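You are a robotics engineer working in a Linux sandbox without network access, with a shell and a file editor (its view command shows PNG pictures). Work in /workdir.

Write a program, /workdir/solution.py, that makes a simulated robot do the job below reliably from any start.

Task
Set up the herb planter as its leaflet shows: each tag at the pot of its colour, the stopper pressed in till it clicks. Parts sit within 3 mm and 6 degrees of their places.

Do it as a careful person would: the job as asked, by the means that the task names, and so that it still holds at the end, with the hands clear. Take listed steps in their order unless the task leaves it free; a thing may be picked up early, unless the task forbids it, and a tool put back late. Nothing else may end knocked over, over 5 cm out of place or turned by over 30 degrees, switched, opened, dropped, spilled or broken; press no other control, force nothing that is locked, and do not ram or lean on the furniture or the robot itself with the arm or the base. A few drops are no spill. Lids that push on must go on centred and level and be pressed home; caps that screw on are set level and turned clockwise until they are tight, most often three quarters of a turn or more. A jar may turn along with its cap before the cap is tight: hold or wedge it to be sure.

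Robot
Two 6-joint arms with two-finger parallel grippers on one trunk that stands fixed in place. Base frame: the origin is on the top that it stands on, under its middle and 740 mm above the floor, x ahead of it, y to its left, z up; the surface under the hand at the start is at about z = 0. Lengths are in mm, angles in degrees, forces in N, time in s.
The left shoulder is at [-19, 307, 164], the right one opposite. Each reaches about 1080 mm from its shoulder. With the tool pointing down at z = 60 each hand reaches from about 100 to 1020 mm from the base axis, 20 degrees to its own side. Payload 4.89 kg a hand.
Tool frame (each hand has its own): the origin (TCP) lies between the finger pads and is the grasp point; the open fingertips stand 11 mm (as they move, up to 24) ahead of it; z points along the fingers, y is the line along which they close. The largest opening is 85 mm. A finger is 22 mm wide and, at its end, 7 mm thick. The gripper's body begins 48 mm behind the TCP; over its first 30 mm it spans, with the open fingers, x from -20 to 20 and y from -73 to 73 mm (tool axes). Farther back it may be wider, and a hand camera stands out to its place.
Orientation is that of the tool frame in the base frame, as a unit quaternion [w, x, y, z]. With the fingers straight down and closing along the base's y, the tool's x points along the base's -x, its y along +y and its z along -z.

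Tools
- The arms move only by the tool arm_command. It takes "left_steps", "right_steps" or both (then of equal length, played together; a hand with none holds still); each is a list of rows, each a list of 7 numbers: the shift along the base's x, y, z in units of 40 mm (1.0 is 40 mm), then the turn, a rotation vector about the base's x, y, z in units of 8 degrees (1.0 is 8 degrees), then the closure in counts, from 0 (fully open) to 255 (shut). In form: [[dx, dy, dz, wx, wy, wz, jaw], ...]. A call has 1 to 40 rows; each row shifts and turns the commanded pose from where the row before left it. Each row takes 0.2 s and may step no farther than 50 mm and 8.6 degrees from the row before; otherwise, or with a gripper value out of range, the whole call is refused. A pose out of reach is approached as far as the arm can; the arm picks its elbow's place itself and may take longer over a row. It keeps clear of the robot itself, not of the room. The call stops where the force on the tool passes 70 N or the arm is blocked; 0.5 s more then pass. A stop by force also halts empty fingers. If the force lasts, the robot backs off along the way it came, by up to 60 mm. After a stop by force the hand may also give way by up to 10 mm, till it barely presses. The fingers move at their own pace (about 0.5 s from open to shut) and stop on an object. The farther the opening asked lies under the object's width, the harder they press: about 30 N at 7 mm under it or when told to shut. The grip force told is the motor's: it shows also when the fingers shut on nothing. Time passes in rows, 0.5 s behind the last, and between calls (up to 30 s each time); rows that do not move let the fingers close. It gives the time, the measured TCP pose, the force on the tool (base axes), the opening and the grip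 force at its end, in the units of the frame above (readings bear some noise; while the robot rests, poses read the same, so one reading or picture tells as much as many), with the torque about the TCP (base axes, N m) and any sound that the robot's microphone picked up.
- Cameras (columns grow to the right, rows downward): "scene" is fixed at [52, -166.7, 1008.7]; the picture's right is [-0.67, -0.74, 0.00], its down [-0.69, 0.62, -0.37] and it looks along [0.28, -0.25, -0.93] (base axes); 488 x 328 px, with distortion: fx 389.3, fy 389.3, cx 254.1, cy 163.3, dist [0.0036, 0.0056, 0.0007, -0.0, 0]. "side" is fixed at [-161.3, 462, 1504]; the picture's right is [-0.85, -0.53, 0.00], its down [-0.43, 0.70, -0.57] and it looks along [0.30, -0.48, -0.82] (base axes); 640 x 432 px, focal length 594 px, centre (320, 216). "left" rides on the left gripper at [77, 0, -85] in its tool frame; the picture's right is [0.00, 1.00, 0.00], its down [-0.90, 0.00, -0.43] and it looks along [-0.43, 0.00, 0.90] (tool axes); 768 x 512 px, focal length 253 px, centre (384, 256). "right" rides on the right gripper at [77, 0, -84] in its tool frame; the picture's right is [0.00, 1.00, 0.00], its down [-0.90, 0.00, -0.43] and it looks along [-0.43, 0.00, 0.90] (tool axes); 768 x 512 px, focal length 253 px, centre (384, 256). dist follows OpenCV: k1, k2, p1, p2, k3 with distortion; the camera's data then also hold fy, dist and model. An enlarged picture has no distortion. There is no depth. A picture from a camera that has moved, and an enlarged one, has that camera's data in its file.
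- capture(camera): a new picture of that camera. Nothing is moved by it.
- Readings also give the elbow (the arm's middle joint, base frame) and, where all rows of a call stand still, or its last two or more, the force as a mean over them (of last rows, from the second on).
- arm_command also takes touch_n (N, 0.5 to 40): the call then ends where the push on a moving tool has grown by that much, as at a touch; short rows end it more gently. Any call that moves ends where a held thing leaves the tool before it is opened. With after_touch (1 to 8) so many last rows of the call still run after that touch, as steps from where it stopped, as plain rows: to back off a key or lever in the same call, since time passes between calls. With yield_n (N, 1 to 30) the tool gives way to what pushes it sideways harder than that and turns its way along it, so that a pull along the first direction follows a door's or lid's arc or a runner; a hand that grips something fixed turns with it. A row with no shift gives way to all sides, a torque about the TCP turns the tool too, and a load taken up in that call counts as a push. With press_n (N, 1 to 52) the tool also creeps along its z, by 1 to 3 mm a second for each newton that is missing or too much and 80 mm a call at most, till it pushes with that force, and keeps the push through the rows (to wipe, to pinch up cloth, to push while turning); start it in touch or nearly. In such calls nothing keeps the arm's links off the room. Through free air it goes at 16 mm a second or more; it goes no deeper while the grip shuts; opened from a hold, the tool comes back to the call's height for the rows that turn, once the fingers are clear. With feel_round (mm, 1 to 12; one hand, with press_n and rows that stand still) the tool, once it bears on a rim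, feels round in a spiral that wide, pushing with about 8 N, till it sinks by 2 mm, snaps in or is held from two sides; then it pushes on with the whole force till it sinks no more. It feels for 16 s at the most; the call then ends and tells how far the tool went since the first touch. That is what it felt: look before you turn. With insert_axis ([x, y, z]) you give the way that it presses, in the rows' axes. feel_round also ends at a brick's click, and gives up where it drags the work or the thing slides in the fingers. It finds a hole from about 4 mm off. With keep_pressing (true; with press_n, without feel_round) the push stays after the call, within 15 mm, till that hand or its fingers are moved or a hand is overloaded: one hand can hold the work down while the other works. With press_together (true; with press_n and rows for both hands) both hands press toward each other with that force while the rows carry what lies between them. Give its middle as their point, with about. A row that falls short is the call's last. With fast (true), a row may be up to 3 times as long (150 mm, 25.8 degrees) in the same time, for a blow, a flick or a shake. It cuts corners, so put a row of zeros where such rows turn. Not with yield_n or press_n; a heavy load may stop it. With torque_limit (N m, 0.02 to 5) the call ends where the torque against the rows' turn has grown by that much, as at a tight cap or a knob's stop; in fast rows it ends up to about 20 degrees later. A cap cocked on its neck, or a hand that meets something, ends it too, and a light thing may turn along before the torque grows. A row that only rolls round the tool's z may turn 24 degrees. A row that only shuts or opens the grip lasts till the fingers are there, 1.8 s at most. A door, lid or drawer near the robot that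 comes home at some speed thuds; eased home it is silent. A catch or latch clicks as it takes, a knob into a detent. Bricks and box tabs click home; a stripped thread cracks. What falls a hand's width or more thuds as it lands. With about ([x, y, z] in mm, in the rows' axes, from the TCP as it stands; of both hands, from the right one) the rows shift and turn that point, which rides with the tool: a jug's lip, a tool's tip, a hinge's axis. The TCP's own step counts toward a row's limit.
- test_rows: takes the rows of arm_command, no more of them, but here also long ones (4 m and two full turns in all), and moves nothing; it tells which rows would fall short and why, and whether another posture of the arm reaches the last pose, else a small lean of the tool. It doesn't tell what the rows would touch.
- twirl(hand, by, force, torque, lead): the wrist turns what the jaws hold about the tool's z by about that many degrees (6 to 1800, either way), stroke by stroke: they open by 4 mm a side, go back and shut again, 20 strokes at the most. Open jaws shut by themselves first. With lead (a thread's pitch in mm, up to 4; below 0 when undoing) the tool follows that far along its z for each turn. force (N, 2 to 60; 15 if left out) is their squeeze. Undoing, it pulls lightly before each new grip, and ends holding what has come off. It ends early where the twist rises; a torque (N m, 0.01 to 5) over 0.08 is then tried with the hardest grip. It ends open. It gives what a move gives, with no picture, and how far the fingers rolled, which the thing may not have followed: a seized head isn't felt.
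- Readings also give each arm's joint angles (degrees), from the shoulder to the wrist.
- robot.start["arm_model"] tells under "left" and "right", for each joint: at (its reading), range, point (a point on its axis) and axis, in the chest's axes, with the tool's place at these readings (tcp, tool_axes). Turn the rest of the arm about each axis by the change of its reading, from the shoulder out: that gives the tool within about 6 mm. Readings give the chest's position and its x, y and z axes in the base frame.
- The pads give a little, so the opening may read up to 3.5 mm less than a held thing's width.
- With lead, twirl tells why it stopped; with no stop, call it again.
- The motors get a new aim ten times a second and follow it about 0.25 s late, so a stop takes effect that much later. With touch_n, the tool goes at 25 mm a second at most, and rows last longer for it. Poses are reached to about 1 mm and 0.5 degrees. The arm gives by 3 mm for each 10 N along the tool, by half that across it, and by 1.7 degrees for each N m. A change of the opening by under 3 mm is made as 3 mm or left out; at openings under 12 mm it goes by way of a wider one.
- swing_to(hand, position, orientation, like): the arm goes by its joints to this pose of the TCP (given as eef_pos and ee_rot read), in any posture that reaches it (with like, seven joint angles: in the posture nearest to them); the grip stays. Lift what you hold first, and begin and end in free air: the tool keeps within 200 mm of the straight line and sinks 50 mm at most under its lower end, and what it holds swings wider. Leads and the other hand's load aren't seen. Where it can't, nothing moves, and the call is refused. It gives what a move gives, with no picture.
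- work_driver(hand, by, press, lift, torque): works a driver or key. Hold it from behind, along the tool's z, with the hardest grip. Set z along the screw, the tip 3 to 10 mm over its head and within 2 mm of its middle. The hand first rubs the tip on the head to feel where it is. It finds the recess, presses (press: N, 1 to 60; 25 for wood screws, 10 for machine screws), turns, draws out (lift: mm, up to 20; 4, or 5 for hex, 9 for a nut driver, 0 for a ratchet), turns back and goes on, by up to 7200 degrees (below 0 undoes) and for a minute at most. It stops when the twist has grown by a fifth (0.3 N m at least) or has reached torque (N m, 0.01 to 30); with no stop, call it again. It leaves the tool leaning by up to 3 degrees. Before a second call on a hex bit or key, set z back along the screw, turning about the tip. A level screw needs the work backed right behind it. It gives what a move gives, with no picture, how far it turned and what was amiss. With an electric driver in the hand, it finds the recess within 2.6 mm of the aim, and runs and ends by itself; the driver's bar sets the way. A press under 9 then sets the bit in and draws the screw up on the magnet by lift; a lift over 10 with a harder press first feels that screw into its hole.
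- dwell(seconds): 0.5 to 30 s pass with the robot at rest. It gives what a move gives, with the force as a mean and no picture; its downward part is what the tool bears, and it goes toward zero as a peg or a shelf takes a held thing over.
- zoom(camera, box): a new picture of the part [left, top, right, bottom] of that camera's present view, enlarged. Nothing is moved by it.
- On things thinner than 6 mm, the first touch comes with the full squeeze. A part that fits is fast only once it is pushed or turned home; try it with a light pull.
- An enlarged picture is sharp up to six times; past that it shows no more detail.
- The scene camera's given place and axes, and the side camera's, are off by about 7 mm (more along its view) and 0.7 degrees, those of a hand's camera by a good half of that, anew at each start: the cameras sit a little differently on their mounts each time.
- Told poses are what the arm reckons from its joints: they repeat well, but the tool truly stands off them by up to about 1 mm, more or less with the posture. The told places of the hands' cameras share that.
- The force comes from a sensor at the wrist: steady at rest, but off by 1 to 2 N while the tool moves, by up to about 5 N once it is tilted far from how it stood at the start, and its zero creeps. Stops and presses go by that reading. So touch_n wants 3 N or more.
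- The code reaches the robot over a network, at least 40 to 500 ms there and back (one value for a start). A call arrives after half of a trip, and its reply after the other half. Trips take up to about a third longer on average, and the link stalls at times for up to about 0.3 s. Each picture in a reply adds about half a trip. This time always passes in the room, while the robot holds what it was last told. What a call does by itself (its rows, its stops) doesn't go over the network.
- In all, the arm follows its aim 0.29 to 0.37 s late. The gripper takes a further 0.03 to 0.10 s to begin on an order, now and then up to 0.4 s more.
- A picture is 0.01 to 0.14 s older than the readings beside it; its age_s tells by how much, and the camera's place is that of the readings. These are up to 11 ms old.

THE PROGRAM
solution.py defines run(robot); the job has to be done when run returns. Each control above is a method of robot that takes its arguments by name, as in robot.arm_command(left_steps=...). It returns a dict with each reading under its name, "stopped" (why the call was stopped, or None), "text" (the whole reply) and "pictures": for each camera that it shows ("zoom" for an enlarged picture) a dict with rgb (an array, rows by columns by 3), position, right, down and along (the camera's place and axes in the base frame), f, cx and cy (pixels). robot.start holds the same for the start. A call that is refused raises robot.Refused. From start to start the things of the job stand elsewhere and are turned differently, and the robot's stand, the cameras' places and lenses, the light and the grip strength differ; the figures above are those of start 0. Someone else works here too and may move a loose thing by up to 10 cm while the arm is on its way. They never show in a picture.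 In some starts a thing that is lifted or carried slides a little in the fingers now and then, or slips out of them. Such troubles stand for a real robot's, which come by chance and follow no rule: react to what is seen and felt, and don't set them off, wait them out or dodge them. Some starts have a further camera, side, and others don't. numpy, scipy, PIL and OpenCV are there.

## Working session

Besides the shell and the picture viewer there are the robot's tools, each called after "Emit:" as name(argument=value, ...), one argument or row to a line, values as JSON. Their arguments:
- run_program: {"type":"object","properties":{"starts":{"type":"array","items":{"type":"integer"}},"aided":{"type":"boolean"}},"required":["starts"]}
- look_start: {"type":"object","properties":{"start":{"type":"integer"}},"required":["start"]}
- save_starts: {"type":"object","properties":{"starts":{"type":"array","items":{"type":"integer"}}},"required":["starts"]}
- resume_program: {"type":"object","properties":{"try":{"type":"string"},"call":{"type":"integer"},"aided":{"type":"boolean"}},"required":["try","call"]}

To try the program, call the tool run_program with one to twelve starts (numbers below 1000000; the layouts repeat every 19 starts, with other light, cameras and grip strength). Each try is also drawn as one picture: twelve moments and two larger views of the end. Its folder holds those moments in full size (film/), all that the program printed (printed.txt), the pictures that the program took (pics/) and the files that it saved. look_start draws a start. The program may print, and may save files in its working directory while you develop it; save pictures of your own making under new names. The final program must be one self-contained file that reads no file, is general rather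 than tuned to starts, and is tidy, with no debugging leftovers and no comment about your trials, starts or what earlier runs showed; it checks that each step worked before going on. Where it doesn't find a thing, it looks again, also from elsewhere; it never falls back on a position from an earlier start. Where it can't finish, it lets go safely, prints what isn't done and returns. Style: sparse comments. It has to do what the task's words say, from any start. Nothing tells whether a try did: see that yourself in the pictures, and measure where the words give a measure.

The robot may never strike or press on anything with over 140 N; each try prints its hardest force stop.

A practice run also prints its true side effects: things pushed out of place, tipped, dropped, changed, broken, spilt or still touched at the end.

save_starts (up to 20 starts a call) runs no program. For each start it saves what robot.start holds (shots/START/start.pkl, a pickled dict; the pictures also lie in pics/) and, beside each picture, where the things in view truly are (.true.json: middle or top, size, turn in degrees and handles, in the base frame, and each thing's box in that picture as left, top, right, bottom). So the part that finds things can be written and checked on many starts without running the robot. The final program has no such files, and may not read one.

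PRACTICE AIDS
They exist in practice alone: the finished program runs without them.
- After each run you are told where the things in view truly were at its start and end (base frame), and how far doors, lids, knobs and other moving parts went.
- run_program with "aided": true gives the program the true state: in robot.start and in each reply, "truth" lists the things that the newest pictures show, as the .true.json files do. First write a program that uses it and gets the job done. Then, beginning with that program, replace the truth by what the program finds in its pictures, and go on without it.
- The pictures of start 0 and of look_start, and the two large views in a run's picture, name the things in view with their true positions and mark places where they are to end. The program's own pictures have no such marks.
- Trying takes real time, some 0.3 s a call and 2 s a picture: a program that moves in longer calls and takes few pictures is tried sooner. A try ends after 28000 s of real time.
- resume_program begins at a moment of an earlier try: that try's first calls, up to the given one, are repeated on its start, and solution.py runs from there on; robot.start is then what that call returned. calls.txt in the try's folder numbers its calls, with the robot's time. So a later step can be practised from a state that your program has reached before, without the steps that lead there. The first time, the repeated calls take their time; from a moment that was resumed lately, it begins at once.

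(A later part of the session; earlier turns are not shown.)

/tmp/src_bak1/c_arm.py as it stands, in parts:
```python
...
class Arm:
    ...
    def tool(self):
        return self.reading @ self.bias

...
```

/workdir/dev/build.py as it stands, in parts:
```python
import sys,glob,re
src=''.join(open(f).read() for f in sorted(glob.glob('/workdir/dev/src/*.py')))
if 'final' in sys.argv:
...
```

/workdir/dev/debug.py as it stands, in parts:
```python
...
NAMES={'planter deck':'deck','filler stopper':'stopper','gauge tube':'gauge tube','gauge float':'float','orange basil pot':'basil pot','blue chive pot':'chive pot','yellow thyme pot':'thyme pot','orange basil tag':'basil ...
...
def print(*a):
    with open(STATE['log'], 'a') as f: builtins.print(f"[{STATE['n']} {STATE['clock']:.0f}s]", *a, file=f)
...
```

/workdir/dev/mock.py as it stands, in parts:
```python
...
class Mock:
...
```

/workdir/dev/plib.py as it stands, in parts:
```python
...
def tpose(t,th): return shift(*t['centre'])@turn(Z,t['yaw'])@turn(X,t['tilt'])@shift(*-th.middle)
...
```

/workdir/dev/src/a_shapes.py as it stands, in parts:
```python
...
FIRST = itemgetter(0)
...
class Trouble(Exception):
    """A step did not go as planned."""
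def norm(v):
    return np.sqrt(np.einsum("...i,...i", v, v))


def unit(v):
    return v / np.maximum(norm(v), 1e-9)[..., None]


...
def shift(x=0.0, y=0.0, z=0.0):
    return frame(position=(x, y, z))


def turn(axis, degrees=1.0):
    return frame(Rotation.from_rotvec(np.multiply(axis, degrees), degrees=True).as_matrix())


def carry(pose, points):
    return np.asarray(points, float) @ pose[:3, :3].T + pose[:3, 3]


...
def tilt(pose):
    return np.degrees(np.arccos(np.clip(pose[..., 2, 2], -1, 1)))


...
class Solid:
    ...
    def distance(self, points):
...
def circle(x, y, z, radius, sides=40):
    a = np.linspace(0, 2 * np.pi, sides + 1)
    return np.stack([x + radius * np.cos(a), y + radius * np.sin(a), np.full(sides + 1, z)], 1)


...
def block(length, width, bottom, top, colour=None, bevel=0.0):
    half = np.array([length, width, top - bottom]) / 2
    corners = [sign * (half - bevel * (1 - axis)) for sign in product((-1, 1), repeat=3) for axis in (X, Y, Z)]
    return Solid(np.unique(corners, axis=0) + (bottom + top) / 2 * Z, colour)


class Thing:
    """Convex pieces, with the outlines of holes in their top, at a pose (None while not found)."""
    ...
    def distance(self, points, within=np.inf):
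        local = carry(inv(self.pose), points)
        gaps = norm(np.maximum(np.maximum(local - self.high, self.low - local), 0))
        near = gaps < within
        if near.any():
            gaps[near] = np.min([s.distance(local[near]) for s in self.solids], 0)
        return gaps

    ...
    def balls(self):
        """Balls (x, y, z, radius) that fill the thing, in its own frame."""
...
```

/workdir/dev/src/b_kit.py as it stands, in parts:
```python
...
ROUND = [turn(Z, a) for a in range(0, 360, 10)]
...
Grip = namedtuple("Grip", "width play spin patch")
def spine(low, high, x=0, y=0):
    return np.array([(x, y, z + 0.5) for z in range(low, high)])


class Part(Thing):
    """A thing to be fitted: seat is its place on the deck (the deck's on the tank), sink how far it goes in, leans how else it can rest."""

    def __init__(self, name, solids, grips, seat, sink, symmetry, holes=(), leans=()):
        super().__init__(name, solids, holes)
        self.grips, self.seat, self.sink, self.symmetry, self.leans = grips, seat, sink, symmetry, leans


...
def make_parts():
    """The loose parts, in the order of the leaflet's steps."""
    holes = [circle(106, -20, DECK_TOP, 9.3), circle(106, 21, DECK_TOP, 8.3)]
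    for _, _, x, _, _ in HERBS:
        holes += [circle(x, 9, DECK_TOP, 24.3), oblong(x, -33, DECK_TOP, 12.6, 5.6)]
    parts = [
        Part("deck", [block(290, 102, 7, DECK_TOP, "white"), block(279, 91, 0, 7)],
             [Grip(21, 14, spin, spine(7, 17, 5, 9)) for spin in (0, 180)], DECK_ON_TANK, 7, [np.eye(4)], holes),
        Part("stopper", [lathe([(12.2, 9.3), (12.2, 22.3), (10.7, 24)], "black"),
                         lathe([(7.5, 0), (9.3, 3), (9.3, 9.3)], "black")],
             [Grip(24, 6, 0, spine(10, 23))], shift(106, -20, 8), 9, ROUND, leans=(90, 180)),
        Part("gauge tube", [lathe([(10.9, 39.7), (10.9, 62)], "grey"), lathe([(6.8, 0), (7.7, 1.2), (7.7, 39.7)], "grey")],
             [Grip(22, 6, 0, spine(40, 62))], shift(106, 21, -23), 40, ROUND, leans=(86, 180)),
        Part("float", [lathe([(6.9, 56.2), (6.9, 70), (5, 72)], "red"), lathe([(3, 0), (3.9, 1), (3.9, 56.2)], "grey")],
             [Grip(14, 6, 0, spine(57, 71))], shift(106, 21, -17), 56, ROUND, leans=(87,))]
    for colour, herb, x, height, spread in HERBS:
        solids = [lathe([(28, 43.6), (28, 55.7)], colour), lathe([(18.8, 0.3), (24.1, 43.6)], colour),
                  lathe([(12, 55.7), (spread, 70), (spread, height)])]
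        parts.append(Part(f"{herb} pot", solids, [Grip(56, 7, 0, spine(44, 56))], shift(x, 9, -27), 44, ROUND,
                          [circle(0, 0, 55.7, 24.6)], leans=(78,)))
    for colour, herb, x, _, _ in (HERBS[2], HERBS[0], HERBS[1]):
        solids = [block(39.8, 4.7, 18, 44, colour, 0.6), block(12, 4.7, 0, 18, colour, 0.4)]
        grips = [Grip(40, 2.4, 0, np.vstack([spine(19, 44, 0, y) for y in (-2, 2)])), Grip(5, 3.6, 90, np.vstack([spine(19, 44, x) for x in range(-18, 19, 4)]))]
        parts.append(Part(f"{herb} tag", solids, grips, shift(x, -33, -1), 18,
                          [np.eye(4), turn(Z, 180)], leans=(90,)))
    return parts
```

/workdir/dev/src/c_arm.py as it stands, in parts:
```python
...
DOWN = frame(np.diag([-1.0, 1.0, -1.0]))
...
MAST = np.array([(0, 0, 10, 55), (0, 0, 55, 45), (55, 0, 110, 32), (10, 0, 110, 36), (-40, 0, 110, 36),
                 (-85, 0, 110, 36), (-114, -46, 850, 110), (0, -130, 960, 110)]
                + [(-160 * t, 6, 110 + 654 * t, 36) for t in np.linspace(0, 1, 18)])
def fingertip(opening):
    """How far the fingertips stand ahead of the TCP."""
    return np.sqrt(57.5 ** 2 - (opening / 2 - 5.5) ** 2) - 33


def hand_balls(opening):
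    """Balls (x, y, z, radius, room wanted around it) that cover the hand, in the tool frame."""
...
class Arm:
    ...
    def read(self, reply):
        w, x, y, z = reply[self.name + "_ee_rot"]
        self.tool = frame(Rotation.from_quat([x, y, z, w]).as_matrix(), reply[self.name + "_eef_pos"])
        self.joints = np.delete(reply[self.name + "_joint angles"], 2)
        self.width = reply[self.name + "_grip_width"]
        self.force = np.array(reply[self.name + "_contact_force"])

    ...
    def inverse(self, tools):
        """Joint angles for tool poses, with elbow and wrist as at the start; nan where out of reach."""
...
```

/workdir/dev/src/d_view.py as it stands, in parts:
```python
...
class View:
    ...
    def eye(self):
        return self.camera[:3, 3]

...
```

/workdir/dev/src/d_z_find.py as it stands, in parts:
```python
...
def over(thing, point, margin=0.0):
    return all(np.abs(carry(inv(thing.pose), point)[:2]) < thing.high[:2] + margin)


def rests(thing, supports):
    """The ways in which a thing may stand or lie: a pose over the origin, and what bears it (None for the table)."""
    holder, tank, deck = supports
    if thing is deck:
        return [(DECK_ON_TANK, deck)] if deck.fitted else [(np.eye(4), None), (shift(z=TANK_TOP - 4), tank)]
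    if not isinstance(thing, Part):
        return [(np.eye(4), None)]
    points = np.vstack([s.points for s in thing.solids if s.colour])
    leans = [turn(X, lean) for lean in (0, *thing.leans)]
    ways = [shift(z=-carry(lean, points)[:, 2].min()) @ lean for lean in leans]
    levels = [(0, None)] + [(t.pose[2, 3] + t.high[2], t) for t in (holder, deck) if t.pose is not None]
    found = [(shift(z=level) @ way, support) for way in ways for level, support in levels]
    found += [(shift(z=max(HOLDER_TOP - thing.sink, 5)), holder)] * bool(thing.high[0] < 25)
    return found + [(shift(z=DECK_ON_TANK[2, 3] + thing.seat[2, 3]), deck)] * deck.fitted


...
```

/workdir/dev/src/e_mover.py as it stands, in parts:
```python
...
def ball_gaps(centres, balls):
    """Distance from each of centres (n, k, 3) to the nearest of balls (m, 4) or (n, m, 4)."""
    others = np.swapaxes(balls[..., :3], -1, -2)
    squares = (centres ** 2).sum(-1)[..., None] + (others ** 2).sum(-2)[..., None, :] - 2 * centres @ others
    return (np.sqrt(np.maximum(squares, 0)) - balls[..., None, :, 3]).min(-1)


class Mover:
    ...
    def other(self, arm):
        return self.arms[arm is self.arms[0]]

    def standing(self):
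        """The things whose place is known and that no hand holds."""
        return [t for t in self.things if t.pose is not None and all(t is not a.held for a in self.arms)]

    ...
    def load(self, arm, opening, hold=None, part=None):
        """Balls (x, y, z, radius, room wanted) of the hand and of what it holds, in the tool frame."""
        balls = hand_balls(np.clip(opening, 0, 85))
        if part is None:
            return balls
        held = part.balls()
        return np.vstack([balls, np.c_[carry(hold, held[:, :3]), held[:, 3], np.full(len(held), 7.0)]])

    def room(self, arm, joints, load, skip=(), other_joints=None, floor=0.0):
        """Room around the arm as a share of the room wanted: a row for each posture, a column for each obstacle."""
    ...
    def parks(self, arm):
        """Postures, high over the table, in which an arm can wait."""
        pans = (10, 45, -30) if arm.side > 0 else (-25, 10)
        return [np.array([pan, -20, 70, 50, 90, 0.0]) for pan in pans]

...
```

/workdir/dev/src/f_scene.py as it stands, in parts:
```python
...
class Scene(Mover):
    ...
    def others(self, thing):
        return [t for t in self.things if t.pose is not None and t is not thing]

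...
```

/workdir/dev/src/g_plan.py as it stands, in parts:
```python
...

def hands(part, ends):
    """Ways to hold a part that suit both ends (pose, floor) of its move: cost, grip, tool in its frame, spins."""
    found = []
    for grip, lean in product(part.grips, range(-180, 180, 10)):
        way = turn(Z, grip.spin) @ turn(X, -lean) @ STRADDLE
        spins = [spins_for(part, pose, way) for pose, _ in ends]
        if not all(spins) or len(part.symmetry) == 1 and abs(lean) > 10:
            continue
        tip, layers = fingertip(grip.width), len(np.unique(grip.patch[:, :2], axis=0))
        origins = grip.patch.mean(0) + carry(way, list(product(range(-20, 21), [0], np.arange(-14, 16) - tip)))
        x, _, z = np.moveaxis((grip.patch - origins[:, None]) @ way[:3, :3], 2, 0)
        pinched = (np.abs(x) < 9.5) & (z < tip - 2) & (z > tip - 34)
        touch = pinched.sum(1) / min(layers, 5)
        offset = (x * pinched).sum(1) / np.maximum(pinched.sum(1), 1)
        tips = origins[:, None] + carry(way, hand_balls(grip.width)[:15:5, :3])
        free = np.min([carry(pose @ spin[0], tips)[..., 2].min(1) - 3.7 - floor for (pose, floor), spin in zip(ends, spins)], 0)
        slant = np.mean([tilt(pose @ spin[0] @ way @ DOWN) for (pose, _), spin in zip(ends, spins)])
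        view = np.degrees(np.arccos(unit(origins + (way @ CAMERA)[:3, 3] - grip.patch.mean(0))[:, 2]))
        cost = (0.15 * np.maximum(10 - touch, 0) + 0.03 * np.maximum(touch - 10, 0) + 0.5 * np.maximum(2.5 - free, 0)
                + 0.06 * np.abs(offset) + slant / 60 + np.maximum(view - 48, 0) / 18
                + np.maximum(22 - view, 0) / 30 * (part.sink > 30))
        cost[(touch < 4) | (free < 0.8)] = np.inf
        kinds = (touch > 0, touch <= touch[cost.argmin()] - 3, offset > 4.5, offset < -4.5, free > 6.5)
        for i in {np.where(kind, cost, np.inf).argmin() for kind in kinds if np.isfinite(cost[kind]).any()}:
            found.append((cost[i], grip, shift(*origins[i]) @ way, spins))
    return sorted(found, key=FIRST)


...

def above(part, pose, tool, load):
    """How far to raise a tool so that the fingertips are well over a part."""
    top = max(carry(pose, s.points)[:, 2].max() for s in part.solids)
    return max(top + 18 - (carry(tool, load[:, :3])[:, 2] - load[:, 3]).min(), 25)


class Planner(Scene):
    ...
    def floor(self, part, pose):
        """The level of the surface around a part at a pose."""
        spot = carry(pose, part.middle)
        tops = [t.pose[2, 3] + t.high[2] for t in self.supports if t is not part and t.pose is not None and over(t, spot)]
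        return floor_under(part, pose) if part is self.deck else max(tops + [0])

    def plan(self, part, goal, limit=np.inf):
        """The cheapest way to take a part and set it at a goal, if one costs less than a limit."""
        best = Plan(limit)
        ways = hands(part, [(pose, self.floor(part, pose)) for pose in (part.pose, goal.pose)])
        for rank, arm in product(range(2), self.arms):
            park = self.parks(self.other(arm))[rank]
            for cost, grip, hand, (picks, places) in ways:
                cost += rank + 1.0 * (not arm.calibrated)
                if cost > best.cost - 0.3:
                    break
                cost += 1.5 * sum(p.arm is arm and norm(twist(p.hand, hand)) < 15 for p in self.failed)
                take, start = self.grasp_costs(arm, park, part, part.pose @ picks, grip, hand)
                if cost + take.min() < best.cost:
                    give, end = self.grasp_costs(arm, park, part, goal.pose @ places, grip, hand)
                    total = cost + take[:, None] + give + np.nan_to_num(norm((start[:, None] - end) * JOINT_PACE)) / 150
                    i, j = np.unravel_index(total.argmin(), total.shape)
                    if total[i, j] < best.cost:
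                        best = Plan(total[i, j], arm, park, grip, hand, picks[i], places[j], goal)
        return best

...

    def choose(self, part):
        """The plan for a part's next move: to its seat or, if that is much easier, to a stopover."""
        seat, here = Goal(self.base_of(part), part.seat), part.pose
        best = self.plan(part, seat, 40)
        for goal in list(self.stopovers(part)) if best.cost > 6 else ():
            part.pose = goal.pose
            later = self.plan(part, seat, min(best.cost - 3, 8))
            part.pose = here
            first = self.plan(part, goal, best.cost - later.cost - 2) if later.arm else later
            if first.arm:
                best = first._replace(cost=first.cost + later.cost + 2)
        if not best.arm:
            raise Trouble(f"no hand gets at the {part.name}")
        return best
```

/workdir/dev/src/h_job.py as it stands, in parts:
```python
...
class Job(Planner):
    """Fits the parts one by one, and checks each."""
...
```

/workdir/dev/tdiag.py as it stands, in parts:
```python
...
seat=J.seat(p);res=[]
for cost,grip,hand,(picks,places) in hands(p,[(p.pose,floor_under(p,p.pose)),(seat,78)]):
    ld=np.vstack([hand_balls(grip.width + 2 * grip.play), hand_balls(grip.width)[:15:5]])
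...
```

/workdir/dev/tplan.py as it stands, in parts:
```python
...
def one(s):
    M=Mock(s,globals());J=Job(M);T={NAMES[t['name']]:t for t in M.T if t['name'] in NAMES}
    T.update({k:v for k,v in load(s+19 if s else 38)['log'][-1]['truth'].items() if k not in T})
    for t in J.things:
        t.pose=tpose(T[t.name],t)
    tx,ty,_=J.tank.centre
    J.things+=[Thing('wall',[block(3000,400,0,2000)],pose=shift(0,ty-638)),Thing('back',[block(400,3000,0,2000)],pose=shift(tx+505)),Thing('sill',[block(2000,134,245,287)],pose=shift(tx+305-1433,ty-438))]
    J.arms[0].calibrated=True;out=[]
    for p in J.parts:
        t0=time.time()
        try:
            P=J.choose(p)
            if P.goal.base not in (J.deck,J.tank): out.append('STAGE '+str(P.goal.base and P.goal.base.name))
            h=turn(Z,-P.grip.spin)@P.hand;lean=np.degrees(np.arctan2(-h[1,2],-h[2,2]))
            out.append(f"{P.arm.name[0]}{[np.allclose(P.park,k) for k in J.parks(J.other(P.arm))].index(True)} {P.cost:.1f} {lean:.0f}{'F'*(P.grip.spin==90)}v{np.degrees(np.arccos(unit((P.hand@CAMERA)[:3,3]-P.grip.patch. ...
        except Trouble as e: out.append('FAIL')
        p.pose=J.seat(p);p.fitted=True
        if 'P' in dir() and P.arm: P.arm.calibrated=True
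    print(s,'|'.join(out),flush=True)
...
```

View /tmp/p.png

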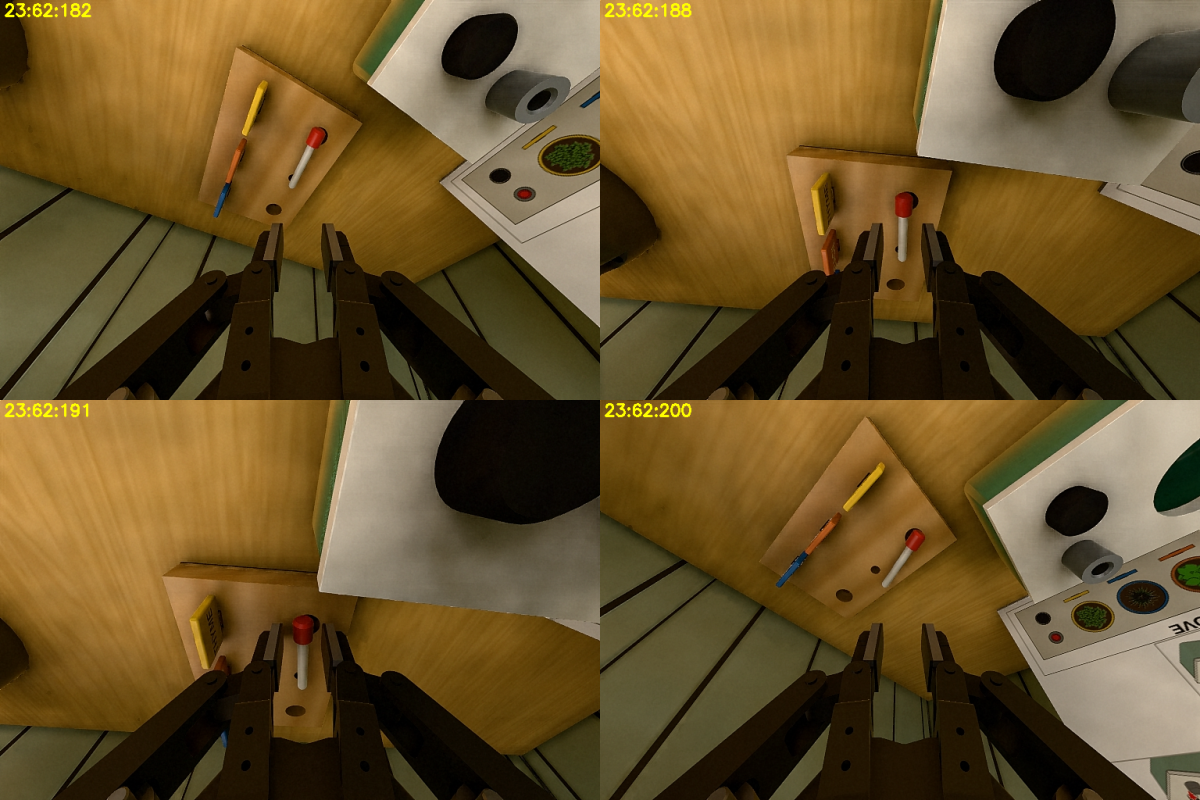

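```bash
cd /workdir && cp -r dev/src dev/src_v23 && python - <<'E'
import re
def sub(f,a,b,n=1):
    p='/workdir/dev/src/'+f;s=open(p).read();assert s.count(a)>=1,(f,a);open(p,'w').write(s.replace(a,b) if n==0 else s.replace(a,b,n))
sub('b_kit.py','''    """A thing to be fitted: seat is its place on the deck (the deck's on the tank), sink how far it goes in, leans how else it can rest."""

    def __init__(self, name, solids, grips, seat, sink, symmetry, holes=(), leans=()):
        super().__init__(name, solids, holes)
        self.grips, self.seat, self.sink, self.symmetry, self.leans = grips, seat, sink, symmetry, leans
''','''    """A thing to be fitted.

    seat is its place on the deck (the deck's on the tank), sink how far it goes in, leans how else it can rest,
    and a stem grip one that serves only to lay it on the table.
    """

    def __init__(self, name, solids, grips, seat, sink, symmetry, holes=(), leans=(), stem_grips=()):
        super().__init__(name, solids, holes)
        self.grips, self.stem_grips = grips, list(stem_grips)
        self.seat, self.sink, self.symmetry, self.leans = seat, sink, symmetry, leans
''')
sub('b_kit.py','40, ROUND, leans=(86, 180))','40, ROUND,\n             leans=(86, 180), stem_grips=[Grip(15, 6, 0, spine(2, 38))])')
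sub('b_kit.py','56, ROUND, leans=(87,))','56, ROUND,\n             leans=(87, 180), stem_grips=[Grip(8, 6, 0, spine(2, 54))])')
sub('b_kit.py','leans=(78,)','leans=(78, 180)')
sub('b_kit.py','leans=(90,)','leans=(90, 180)')
sub('d_z_find.py','points = np.vstack([s.points for s in thing.solids if s.colour])\n    leans','points = np.vstack([s.points for s in thing.solids])\n    leans')
sub('g_plan.py','def hands(part, ends):','def hands(part, grips, ends):')
sub('g_plan.py','product(part.grips, range(-180','product(grips, range(-180')
sub('g_plan.py','''                + np.maximum(22 - view, 0) / 30 * (part.sink > 30))
        cost[(touch < 4) | (free < 0.8)] = np.inf''','''                + np.maximum(22 - view, 0) / 30 * (part.sink > 30) + np.maximum(4 - touch, 0))
        cost[(touch < (2 if part.high[1] < 5 else 4)) | (free < 0.8)] = np.inf''')
sub('g_plan.py','''        ways = hands(part, [(pose''','''        grips = part.grips + part.stem_grips * (goal.base is None)
        ways = hands(part, grips, [(pose''')
E
sed -i 's/hands(p,\[/hands(p,p.grips,[/' dev/tdiag.py
cat > dev/tdrop.py <<'E'
exec(open('/workdir/dev/plib.py').read())
from multiprocessing import Pool
from mock import Mock
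np.set_printoptions(suppress=True,precision=0,linewidth=170)
def setup(seed,k=None):
    rng=np.random.default_rng(seed);s=int(rng.integers(19));k0=int(rng.integers(1,10));k=k or k0
    M=Mock(s,globals());J=Job(M);T={NAMES[t['name']]:t for t in M.T if t['name'] in NAMES}
    T.update({k:v for k,v in load(s+19 if s else 38)['log'][-1]['truth'].items() if k not in T})
    for t in J.things: t.pose=tpose(T[t.name],t)
    tx,ty,_=J.tank.centre
    J.things+=[Thing('wall',[block(3000,400,0,2000)],pose=shift(0,ty-638)),Thing('back',[block(400,3000,0,2000)],pose=shift(tx+505)),Thing('sill',[block(2000,134,245,287)],pose=shift(tx+305-1433,ty-438))]
    for a in J.arms: a.calibrated=True
    for p in J.parts[:k]: p.pose=J.seat(p);p.fitted=True
    p=J.parts[k];c=p.centre;pts=np.vstack([x.points for x in p.solids]);B=p.balls()
    for i in range(1000):
        lean=p.leans[0] if rng.random()<.85 else 180
        spot=c+rng.normal(size=3)*(65 if p in J.pots else 40)
        level=23 if over(J.holder,spot) else 78 if over(J.deck,spot) else 0
        R=turn(Z,rng.uniform(0,360))@turn(X,lean)
        pose=shift(*spot[:2]-carry(R,p.middle)[:2],level-carry(R,pts)[:,2].min())@R
        P=np.vstack([carry(pose,pts),carry(pose,B[:,:3])])
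        if spot[0]>30 and min(t.distance(P).min() for t in J.others(p))>-.3 and ball_gaps(P[None],np.vstack([MAST]+[a.balls()[:2] for a in J.arms])).min()>0: break
    p.pose=pose
    return J,p,s,lean,level
def one(seed):
    J,p,s,lean,level=setup(seed,K);out=[];t0=time.time();c=p.centre;tx,ty,_=J.tank.centre
    head=f"{seed} L{s} {p.name} lean {lean} lvl {level} at {c[:2]} wall {c[1]-ty+438:.0f} yaw {np.degrees(np.arctan2(p.pose[1,2],p.pose[0,2])):.0f}:"
    for step in range(3):
        try: P=J.choose(p)
        except Trouble: out.append('FAIL');break
        h=turn(Z,-P.grip.spin)@P.hand
        out.append(f"{P.arm.name[0]} {P.cost:.1f} {np.degrees(np.arctan2(-h[1,2],-h[2,2])):.0f} w{P.grip.width} ->{P.goal.base and P.goal.base.name}")
        if P.goal.base is J.deck: break
        p.pose=P.goal.pose
    print(head,' | '.join(out),f't{time.time()-t0:.0f}',flush=True)
if __name__=='__main__':
    K=int(os.environ.get('K',0)) or None
    seeds=range(int(sys.argv[1]),int(sys.argv[2])) if sys.argv[1]!='-' else [int(a) for a in sys.argv[2:]]
    Pool(2).map(one,seeds,1)
E
export OMP_NUM_THREADS=1; timeout 560 python dev/tdrop.py 0 60
```

```text
1 L8 chive pot lean 78 lvl 0 at [596. 156.] wall 754 yaw -179: l 2.1 -60 w56 ->deck t1
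0 L16 thyme pot lean 78 lvl 0 at [243. 116.] wall 664 yaw -121: l 2.5 20 w56 ->deck t3
2 L15 float lean 87 lvl 0 at [ 376. -467.] wall 81 yaw 172: FAIL t10
3 L15 stopper lean 90 lvl 0 at [ 341. -509.] wall 39 yaw 66: l 6.8 -80 w24 ->None | l 2.4 -60 w24 ->deck t12
5 L12 basil tag lean 90 lvl 0 at [ 249. -416.] wall 182 yaw 71: FAIL t12
6 L8 chive pot lean 78 lvl 0 at [392. 123.] wall 721 yaw 29: l 2.1 -60 w56 ->deck t1
4 L13 chive tag lean 90 lvl 0 at [ 301. -499.] wall 49 yaw -125: l 23.8 120 w40 ->None | r 7.3 -50 w40 ->deck t18
8 L13 float lean 87 lvl 0 at [ 439. -333.] wall 215 yaw 2: l 7.2 -90 w8 ->None | r 4.0 30 w14 ->deck t8
7 L17 thyme pot lean 180 lvl 0 at [219. 154.] wall 702 yaw -136: l 9.0 -130 w56 ->None | l 3.3 -60 w56 ->deck t16
9 L8 basil tag lean 90 lvl 0 at [ 245. -433.] wall 165 yaw -120: l 15.7 -90 w40 ->None | l 7.0 -50 w40 ->deck t22
10 L14 chive tag lean 90 lvl 0 at [ 243. -543.] wall 105 yaw -9: FAIL t16
12 L11 float lean 180 lvl 0 at [ 377. -351.] wall 197 yaw -7: l 18.4 -140 w8 ->None | r 4.0 30 w14 ->deck t8
11 L2 gauge tube lean 86 lvl 0 at [ 361. -555.] wall 43 yaw -166: FAIL t20
13 L17 basil tag lean 90 lvl 0 at [ 249. -322.] wall 226 yaw -97: l 11.8 -90 w40 ->None | l 7.0 -50 w40 ->deck t13
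14 L2 basil tag lean 90 lvl 0 at [ 234. -536.] wall 62 yaw 107: FAIL t10
16 L10 thyme pot lean 78 lvl 0 at [245.  71.] wall 669 yaw -82: l 2.4 20 w56 ->deck t2
15 L17 thyme tag lean 90 lvl 0 at [ 263. -371.] wall 177 yaw -37: l 14.9 -90 w40 ->None | l 7.0 -50 w40 ->deck t11
17 L14 basil tag lean 90 lvl 0 at [ 236. -402.] wall 246 yaw 36: l 12.0 -90 w40 ->None | l 7.3 -50 w40 ->deck t27
19 L11 basil pot lean 180 lvl 0 at [464. 146.] wall 694 yaw 169: r 7.6 -130 w56 ->None | l 2.1 -60 w56 ->deck t8
18 L16 basil pot lean 78 lvl 0 at [482. 185.] wall 733 yaw 113: FAIL t33
20 L16 float lean 87 lvl 0 at [ 431. -369.] wall 179 yaw -64: r 10.4 -90 w8 ->None | r 5.2 40 w14 ->deck t11
22 L14 basil pot lean 78 lvl 0 at [269.  99.] wall 747 yaw -94: r 4.5 -60 w56 ->None | l 1.0 -0 w56 ->deck t4
21 L5 basil tag lean 90 lvl 0 at [ 251. -353.] wall 245 yaw -97: l 11.8 -90 w40 ->None | l 7.0 -50 w40 ->deck t21
24 L7 float lean 180 lvl 0 at [ 486. -601.] wall 97 yaw 166: FAIL t5
23 L0 thyme tag lean 90 lvl 0 at [ 225. -496.] wall 302 yaw 50: r 13.0 -50 w40 ->holder | r 2.1 10 w40 ->deck t13
26 L16 chive pot lean 78 lvl 0 at [487. 275.] wall 823 yaw 107: l 2.3 -60 w56 ->deck t1
25 L9 gauge tube lean 180 lvl 0 at [ 462. -397.] wall 151 yaw -174: l 8.1 -140 w15 ->None | l 1.3 -60 w22 ->deck t9
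27 L0 thyme tag lean 90 lvl 0 at [ 163. -562.] wall 236 yaw 38: FAIL t8
28 L12 basil tag lean 180 lvl 0 at [ 256. -409.] wall 189 yaw 29: FAIL t11
30 L2 float lean 87 lvl 0 at [ 430. -431.] wall 167 yaw -34: l 8.8 -100 w8 ->None | r 4.0 30 w14 ->deck t10
29 L17 stopper lean 90 lvl 0 at [ 432. -452.] wall 96 yaw -83: FAIL t21
32 L16 gauge tube lean 86 lvl 0 at [ 246. -458.] wall 90 yaw -100: l 5.8 -90 w15 ->None | l 1.3 -60 w22 ->deck t6
33 L16 basil pot lean 78 lvl 0 at [476. 260.] wall 808 yaw 39: l 2.1 -60 w56 ->deck t1
34 L1 stopper lean 180 lvl 0 at [ 560. -508.] wall 140 yaw -166: FAIL t11
31 L10 chive tag lean 90 lvl 0 at [ 320. -532.] wall 66 yaw -92: l 23.4 120 w40 ->None | l 7.0 -50 w40 ->deck t23
35 L1 basil pot lean 78 lvl 0 at [380. 159.] wall 807 yaw -90: r 3.6 -60 w56 ->deck t2
37 L3 thyme tag lean 90 lvl 0 at [ 259. -341.] wall 257 yaw 72: FAIL t10
36 L7 gauge tube lean 86 lvl 0 at [ 170. -489.] wall 209 yaw 94: FAIL t14
38 L4 chive pot lean 78 lvl 0 at [551.  36.] wall 684 yaw -76: l 4.9 -90 w56 ->None | l 2.2 -60 w56 ->deck t6
40 L10 thyme tag lean 90 lvl 0 at [ 298. -299.] wall 299 yaw 61: l 11.6 -90 w40 ->None | l 7.0 -50 w40 ->deck t14
39 L18 chive pot lean 78 lvl 0 at [ 334. -134.] wall 564 yaw 83: FAIL t21
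42 L1 thyme tag lean 90 lvl 0 at [ 298. -396.] wall 252 yaw -177: FAIL t4
43 L9 thyme pot lean 78 lvl 0 at [159. 170.] wall 718 yaw -9: l 2.5 20 w56 ->deck t1
44 L12 gauge tube lean 86 lvl 0 at [ 483. -399.] wall 199 yaw -106: r 3.8 -90 w15 ->None | l 1.2 -60 w22 ->deck t1
41 L12 chive tag lean 90 lvl 0 at [ 252. -533.] wall 65 yaw 174: FAIL t9
45 L17 thyme pot lean 78 lvl 0 at [246. 267.] wall 815 yaw -169: l 5.1 -90 w56 ->None | l 2.4 20 w56 ->deck t5
47 L1 thyme tag lean 90 lvl 0 at [ 260. -509.] wall 139 yaw 25: FAIL t3
46 L9 chive tag lean 90 lvl 0 at [ 246. -491.] wall 57 yaw 55: l 17.9 -60 w40 ->None | r 7.4 -50 w40 ->deck t9
48 L2 basil pot lean 78 lvl 0 at [382. 274.] wall 872 yaw -139: r 2.0 -60 w56 ->deck t0
49 L0 basil pot lean 78 lvl 0 at [ 325. -215.] wall 583 yaw -85: l 5.4 -80 w56 ->None | l 2.0 -60 w56 ->deck t4
51 L7 chive tag lean 90 lvl 0 at [ 324. -616.] wall 82 yaw 40: FAIL t4
50 L14 basil tag lean 90 lvl 0 at [ 277. -475.] wall 173 yaw -140: l 21.0 -110 w40 ->None | l 7.3 -50 w40 ->deck t10
52 L18 thyme pot lean 78 lvl 0 at [312.  13.] wall 711 yaw -101: l 2.5 20 w56 ->deck t1
54 L5 float lean 87 lvl 0 at [ 434. -348.] wall 250 yaw 74: l 9.6 -90 w8 ->None | r 4.1 30 w14 ->deck t4
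53 L14 stopper lean 90 lvl 0 at [ 324. -612.] wall 36 yaw -169: FAIL t7
55 L18 basil tag lean 90 lvl 0 at [ 209. -486.] wall 212 yaw 148: FAIL t3
57 L1 thyme tag lean 90 lvl 0 at [ 282. -477.] wall 171 yaw 156: FAIL t3
56 L6 thyme tag lean 90 lvl 0 at [ 243. -378.] wall 220 yaw 28: l 14.8 -90 w40 ->None | l 7.0 -50 w40 ->deck t5
59 L14 thyme pot lean 78 lvl 0 at [357.  29.] wall 677 yaw -32: r 4.0 40 w56 ->deck t1
58 L9 float lean 87 lvl 0 at [ 237. -376.] wall 172 yaw -104: FAIL t4
```

```bash
cd /workdir && cat > dev/tdd.py <<'E'
import sys;A=sys.argv[1:];__name__='x'
exec(open('/workdir/dev/tdrop.py').read())
ims=[]
for seed in map(int,A):
    J,p,s,lean,level=setup(seed)
    names=[t.name for t in J.standing() if t is not p]+['fixed','own','low'];res=[]
    for cost,grip,hand,(picks,) in hands(p,p.grips+p.stem_grips,[(p.pose,J.floor(p,p.pose))]):
        ld=np.vstack([hand_balls(grip.width + 2 * grip.play), hand_balls(grip.width)[:15:5]]);h=turn(Z,-grip.spin)@hand
        for arm in J.arms:
          for pk_ in J.parks(J.other(arm))[:2]:
            tools=np.array([p.pose@k@hand for k in picks])
            lift=max(above(p,p.pose@picks[0],tools[0],ld),p.sink+25)
            r=np.min([J.room(arm,arm.inverse(shift(z=z)@tools),ld,[p],pk_) for z in (0,lift/3,lift)],0)
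            r=r[r.min(1).argmax()]
            res.append((r.min(),f"{arm.name[0]} {cost:.1f} w{grip.width} lean {np.degrees(np.arctan2(-h[1,2],-h[2,2])):.0f} {[(n,round(float(x),1)) for n,x in zip(names,r) if x<.5][:4] if r.max()>-9 else 'unreach'}"))
    print(seed,p.name,lean,len(res))
    for w,t in sorted(res,reverse=True)[:2]: print('    ',round(w,1),t)
    im=np.full((300,300,3),255,np.uint8);c=p.centre
    px=lambda P:np.int32(np.c_[150-(P[:,1]-c[1])*.6,150-(P[:,0]-c[0])*.6])
    for t in J.things:
        if t.name=='sill': continue
        for so in t.solids:
            cv2.polylines(im,[cv2.convexHull(px(carry(t.pose,so.points)))],True,(0,0,255) if t is p else (0,0,0))
    for b in np.vstack([a.balls()[:1] for a in J.arms]+[MAST[:1]]): cv2.circle(im,tuple(px(b[None])[0].tolist()),int(b[3]*.6),(255,0,0))
    cv2.putText(im,f'{seed} {p.name} {lean}',(3,14),0,.5,(0,128,0));cv2.rectangle(im,(0,0),(299,299),(200,200,200));ims.append(im)
ims+=[ims[0]*0]*(-len(ims)%5)
cv2.imwrite('/tmp/p.png',np.vstack([np.hstack(ims[i:i+5]) for i in range(0,len(ims),5)]))
E
export OMP_NUM_THREADS=1; python dev/tdd.py 2 5 10 11 14 18 24 27 28 29 34 37 36 39 42 41 47 51 53 55
```

```text
2 float 87 428
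     -2.7 l 1.9 w8 lean -50 [('holder', -2.7), ('chive tag', -1.3), ('sill', -1.2), ('fixed', -0.0)]
     -2.7 l 1.9 w8 lean -50 [('holder', -2.7), ('chive tag', -1.3), ('sill', -1.2), ('fixed', -0.0)]
5 basil tag 90 148
     -1.7 l 6.3 w40 lean 90 [('holder', -1.7), ('low', 0.5)]
     -1.7 l 6.3 w40 lean 90 [('holder', -1.7), ('low', 0.5)]
10 chive tag 90 148
     -1.1 r 7.4 w40 lean 80 [('sill', -1.1)]
     -1.1 r 7.4 w40 lean 80 [('sill', -1.1)]
11 gauge tube 86 784
     -1.6 r 6.6 w15 lean 120 [('wall', -1.6), ('sill', -1.5)]
     -1.6 r 6.6 w15 lean 120 [('wall', -1.6), ('sill', -1.5)]
14 basil tag 90 148
     -0.1 l 4.4 w40 lean -50 [('fixed', -0.1), ('low', 0.4)]
     -0.2 l 4.2 w40 lean -60 [('fixed', -0.2), ('low', 0.4)]
18 basil pot 78 416
     -0.0 l 0.8 w56 lean -90 [('chive pot', -0.0)]
     -0.0 l 0.8 w56 lean -90 [('chive pot', -0.0)]
24 float 180 380
     5.0 r 7.9 w8 lean 140 []
     5.0 r 7.9 w8 lean 140 []
27 thyme tag 90 148
     -0.5 l 6.6 w40 lean 50 [('holder', -0.1), ('chive pot', -0.5), ('low', 0.4)]
     -0.5 l 6.6 w40 lean 50 [('holder', -0.1), ('chive pot', -0.5), ('low', 0.4)]
28 basil tag 180 452
     2.1 l 5.0 w5 lean -160 []
     2.1 l 4.5 w5 lean -160 []
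29 stopper 90 428
     -2.0 r 4.3 w24 lean -140 [('holder', -2.0), ('float', -0.5)]
     -2.0 r 4.3 w24 lean -140 [('holder', -2.0), ('float', -0.5)]
34 stopper 180 200
     0.7 r 6.3 w24 lean 170 []
     0.7 r 6.3 w24 lean 170 []
37 thyme tag 90 148
     -0.6 l 4.6 w40 lean -100 [('holder', -0.6)]
     -0.6 l 4.6 w40 lean -100 [('holder', -0.6)]
36 gauge tube 86 784
     -1.4 l 0.4 w15 lean -80 [('fixed', -1.4)]
     -1.4 l 0.4 w15 lean -80 [('fixed', -1.4)]
39 chive pot 78 416
     0.0 r 5.0 w56 lean 90 [('deck', 0.0)]
     0.0 r 5.0 w56 lean 90 [('deck', 0.0)]
42 thyme tag 90 148
     0.8 l 1.0 w40 lean -90 []
     0.8 l 1.0 w40 lean -90 []
41 chive tag 90 148
     -4.9 r 8.2 w40 lean 110 [('wall', -0.7), ('sill', -4.9), ('low', 0.3)]
     -4.9 r 8.2 w40 lean 110 [('wall', -0.7), ('sill', -4.9), ('low', 0.3)]
47 thyme tag 90 148
     0.4 r 6.6 w40 lean 50 [('low', 0.4)]
     0.4 r 6.6 w40 lean 50 [('low', 0.4)]
51 chive tag 90 148
     -0.6 r 4.4 w40 lean -50 [('holder', -0.6), ('sill', -0.1), ('low', 0.4)]
     -0.6 r 4.4 w40 lean -50 [('holder', -0.6), ('sill', -0.1), ('low', 0.4)]
53 stopper 90 428
     -1.2 r 3.6 w24 lean -130 [('wall', -1.2), ('sill', 0.1)]
     -1.2 r 3.6 w24 lean -130 [('wall', -1.2), ('sill', 0.1)]
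55 basil tag 90 148
     0.1 r 5.9 w40 lean -120 [('own', 0.1), ('low', 0.4)]
     0.1 r 5.9 w40 lean -120 [('own', 0.1), ('low', 0.4)]
```

View /tmp/p.png

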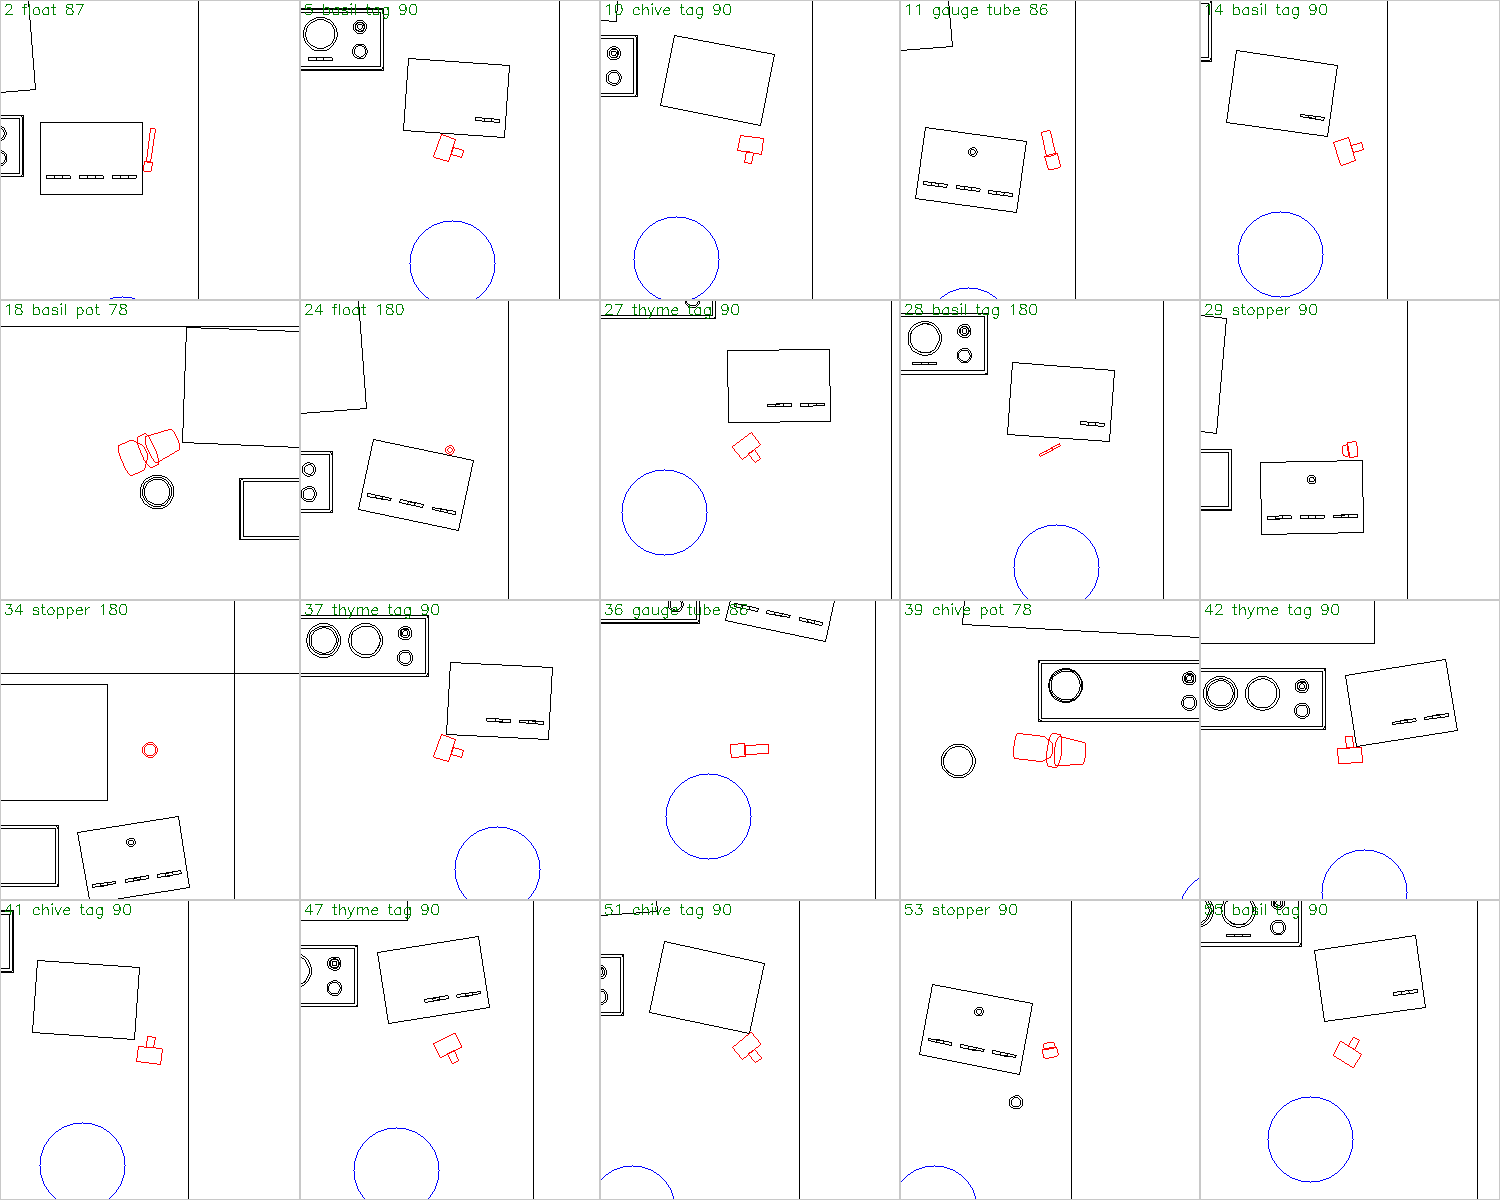

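```bash
cd /workdir && python - <<'E'
def sub(f,a,b,n=1):
    p='/workdir/dev/src/'+f;s=open(p).read();assert s.count(a)>=1,(f,a);open(p,'w').write(s.replace(a,b) if n==0 else s.replace(a,b,n))
sub('g_plan.py','''    def choose(self, part):
        """The plan for a part's next move: to its seat or, if that is much easier, to a stopover."""''','''    def choose(self, part):
        """The plan for a part's next move: to its seat or, if that is much easier, to a stopover; None if there is none."""''')
sub('g_plan.py','min(best.cost - 3, 8))','min(best.cost - 3, 12))')
sub('g_plan.py','''        if not best.arm:
            raise Trouble(f"no hand gets at the {part.name}")
        return best
''','''        return best if best.arm else None

    def openness(self, part, move):
        """How freely a hand could come down on a part, whichever way round, after a move."""
        spot, opening = part.centre + move, part.grips[0].width + 12
        level = self.floor(part, shift(*move) @ part.pose) + fingertip(opening) + 6
        tools = np.array([shift(*spot[:2], level) @ spin @ DOWN for spin in ROUND[::3]])
        room = [self.room(arm, arm.inverse(tools), hand_balls(opening), [part], self.parks(self.other(arm))[0]).min(1)
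                for arm in self.arms]
        return np.clip(np.reshape(room, (4, -1)).max(0), -4, 1.5).mean() - norm(spot - self.tank.centre + 150 * X) / 200

    def slides(self, part):
        """Moves that take a part over free ground toward the open, the best first."""
        balls, feet = part.balls(), np.vstack([MAST] + [arm.balls()[:2] for arm in self.arms])

        def gaps(move):
            centres = carry(part.pose, balls[:, :3]) + move
            return np.min(np.array([t.distance(centres) for t in self.others(part)] + list(ball_gaps(centres[None], feet)))
                          - balls[:, 3], 1)

        least, now = np.minimum(gaps(0 * X), 4) - 1.5, self.openness(part, 0 * X)
        moves = [length * spin[:3, 0] for spin, length in product(ROUND[::2], (30, 60, 100))]
        rated = [(self.openness(part, move), move) for move in moves
                 if all((gaps(t * move) > least).all() for t in np.linspace(0.1, 1, 7))]
        return [move for rating, move in sorted(rated, key=FIRST, reverse=True) if rating > now]

    def plan_shove(self, part):
        """How the shut fingertips can push a part into the open, or drag it if it lies flat: arm, park, tool, move."""
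        load, floor = hand_balls(0), self.floor(part, part.pose)
        body = np.vstack([carry(part.pose, s.points) for s in part.solids])
        leans = [np.eye(4)] + [turn(spin[:3, 0], lean) for spin, lean in product(ROUND[::4], (20, 40))]
        turns = np.array([lean @ turn(Z, roll) @ DOWN for lean in leans for roll in range(0, 360, 45)])
        tips = np.array([carry(way, list(product((-11, 11), (-7, 7), [fingertip(0)]))) for way in turns])
        drop = tips[..., 2].min(1)
        lowest = np.array([corners[corners[:, 2] < low + 2].mean(0) for corners, low in zip(tips, drop)])
        for move, arm in product(self.slides(part), self.arms):
            way, tools, park = unit(move), turns.copy(), self.parks(self.other(arm))[0]
            if is_flat(part):
                tools[:, :3, 3] = carry(part.pose, part.solids[0].points.mean(0)) - lowest
                tools[:, 2, 3] = body[:, 2].max() - drop
            else:
                back = (tips @ way).max(1) - (tips @ way).mean(1) + ((part.centre - body) @ way).max() + 5
                tools[:, :3, 3] = part.centre - back[:, None] * way - tips.mean(1)
                tools[:, 2, 3] = floor + 2.5 - drop
            room = np.full(len(tools), 1.5)
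            for step in (0 * Z, 20 * Z, 50 * Z, move / 3, move * 2 / 3, move):
                good, skip = room > 0.3, [part] * (is_flat(part) or not step[2] and step.any())
                if good.any():
                    here = self.room(arm, arm.inverse(shift(*step) @ tools[good]), load, skip, park)
                    room[good] = np.minimum(room[good], here.min(1))
            if room.max() > 0.3:
                return arm, park, tools[np.argmax(np.where(room > 0.3, room - tilt(tools @ DOWN) / 80, -9))], move
        raise Trouble(f"no hand gets at the {part.name}")
''')
sub('g_plan.py','''def above(part, pose, tool, load):''','''def is_flat(part):
    return part.high[1] < 5 and abs(part.pose[2, 1]) > 0.9


def above(part, pose, tool, load):''')
s=open('dev/tdrop.py').read()
s=s.replace('''    for step in range(3):
        try: P=J.choose(p)
        except Trouble: out.append('FAIL');break
''','''    for step in range(5):
        P=J.choose(p)
        if not P:
            t1=time.time()
            try: arm,park,tool,move=J.plan_shove(p)
            except Trouble: out.append('FAIL');break
            out.append(f"shove {arm.name[0]} {move[:2]} {tilt(tool@DOWN):.0f} t{time.time()-t1:.0f}");f0=J.floor(p,p.pose);p.pose=shift(*move)@p.pose;p.pose=shift(z=J.floor(p,p.pose)-f0)@p.pose;continue
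''')
open('dev/tdrop.py','w').write(s)
s=open('dev/tplan.py').read().replace("P=J.choose(p)\n","P=J.choose(p)\n            if not P: raise Trouble()\n").replace("if 'P' in dir() and P.arm","if P");open('dev/tplan.py','w').write(s)
E
export OMP_NUM_THREADS=1; timeout 570 python dev/tdrop.py - 2 5 10 11 14 18 24 27 28 29 34 37 36 39 42 41 47 51 53 55 57 58
```

```text
42 L1 thyme tag lean 90 lvl 0 at [ 298. -396.] wall 252 yaw -177: l 12.9 -90 w40 ->None | l 8.1 -50 w40 ->deck t14
47 L1 thyme tag lean 90 lvl 0 at [ 260. -509.] wall 139 yaw 25: r 25.4 50 w40 ->None | l 8.1 -50 w40 ->deck t13
57 L1 thyme tag lean 90 lvl 0 at [ 282. -477.] wall 171 yaw 156: l 22.3 -80 w40 ->None | l 8.1 -50 w40 ->deck t11multiprocessing.pool.RemoteTraceback: 
"""
Traceback (most recent call last):
  File "/workdir/dev/tdrop.py", line 32, in one
    try: arm,park,tool,move=J.plan_shove(p)
                            ~~~~~~~~~~~~^^^
  File "src", line 1456, in plan_shove
TypeError: can't multiply sequence by non-int of type 'numpy.bool'
"""

The above exception was the direct cause of the following exception:

Traceback (most recent call last):
  File "/workdir/dev/tdrop.py", line 43, in <module>
    Pool(2).map(one,seeds,1)
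    ~~~~~~~~~~~^^^^^^^^^^^^^
TypeError: can't multiply sequence by non-int of type 'numpy.bool'
```

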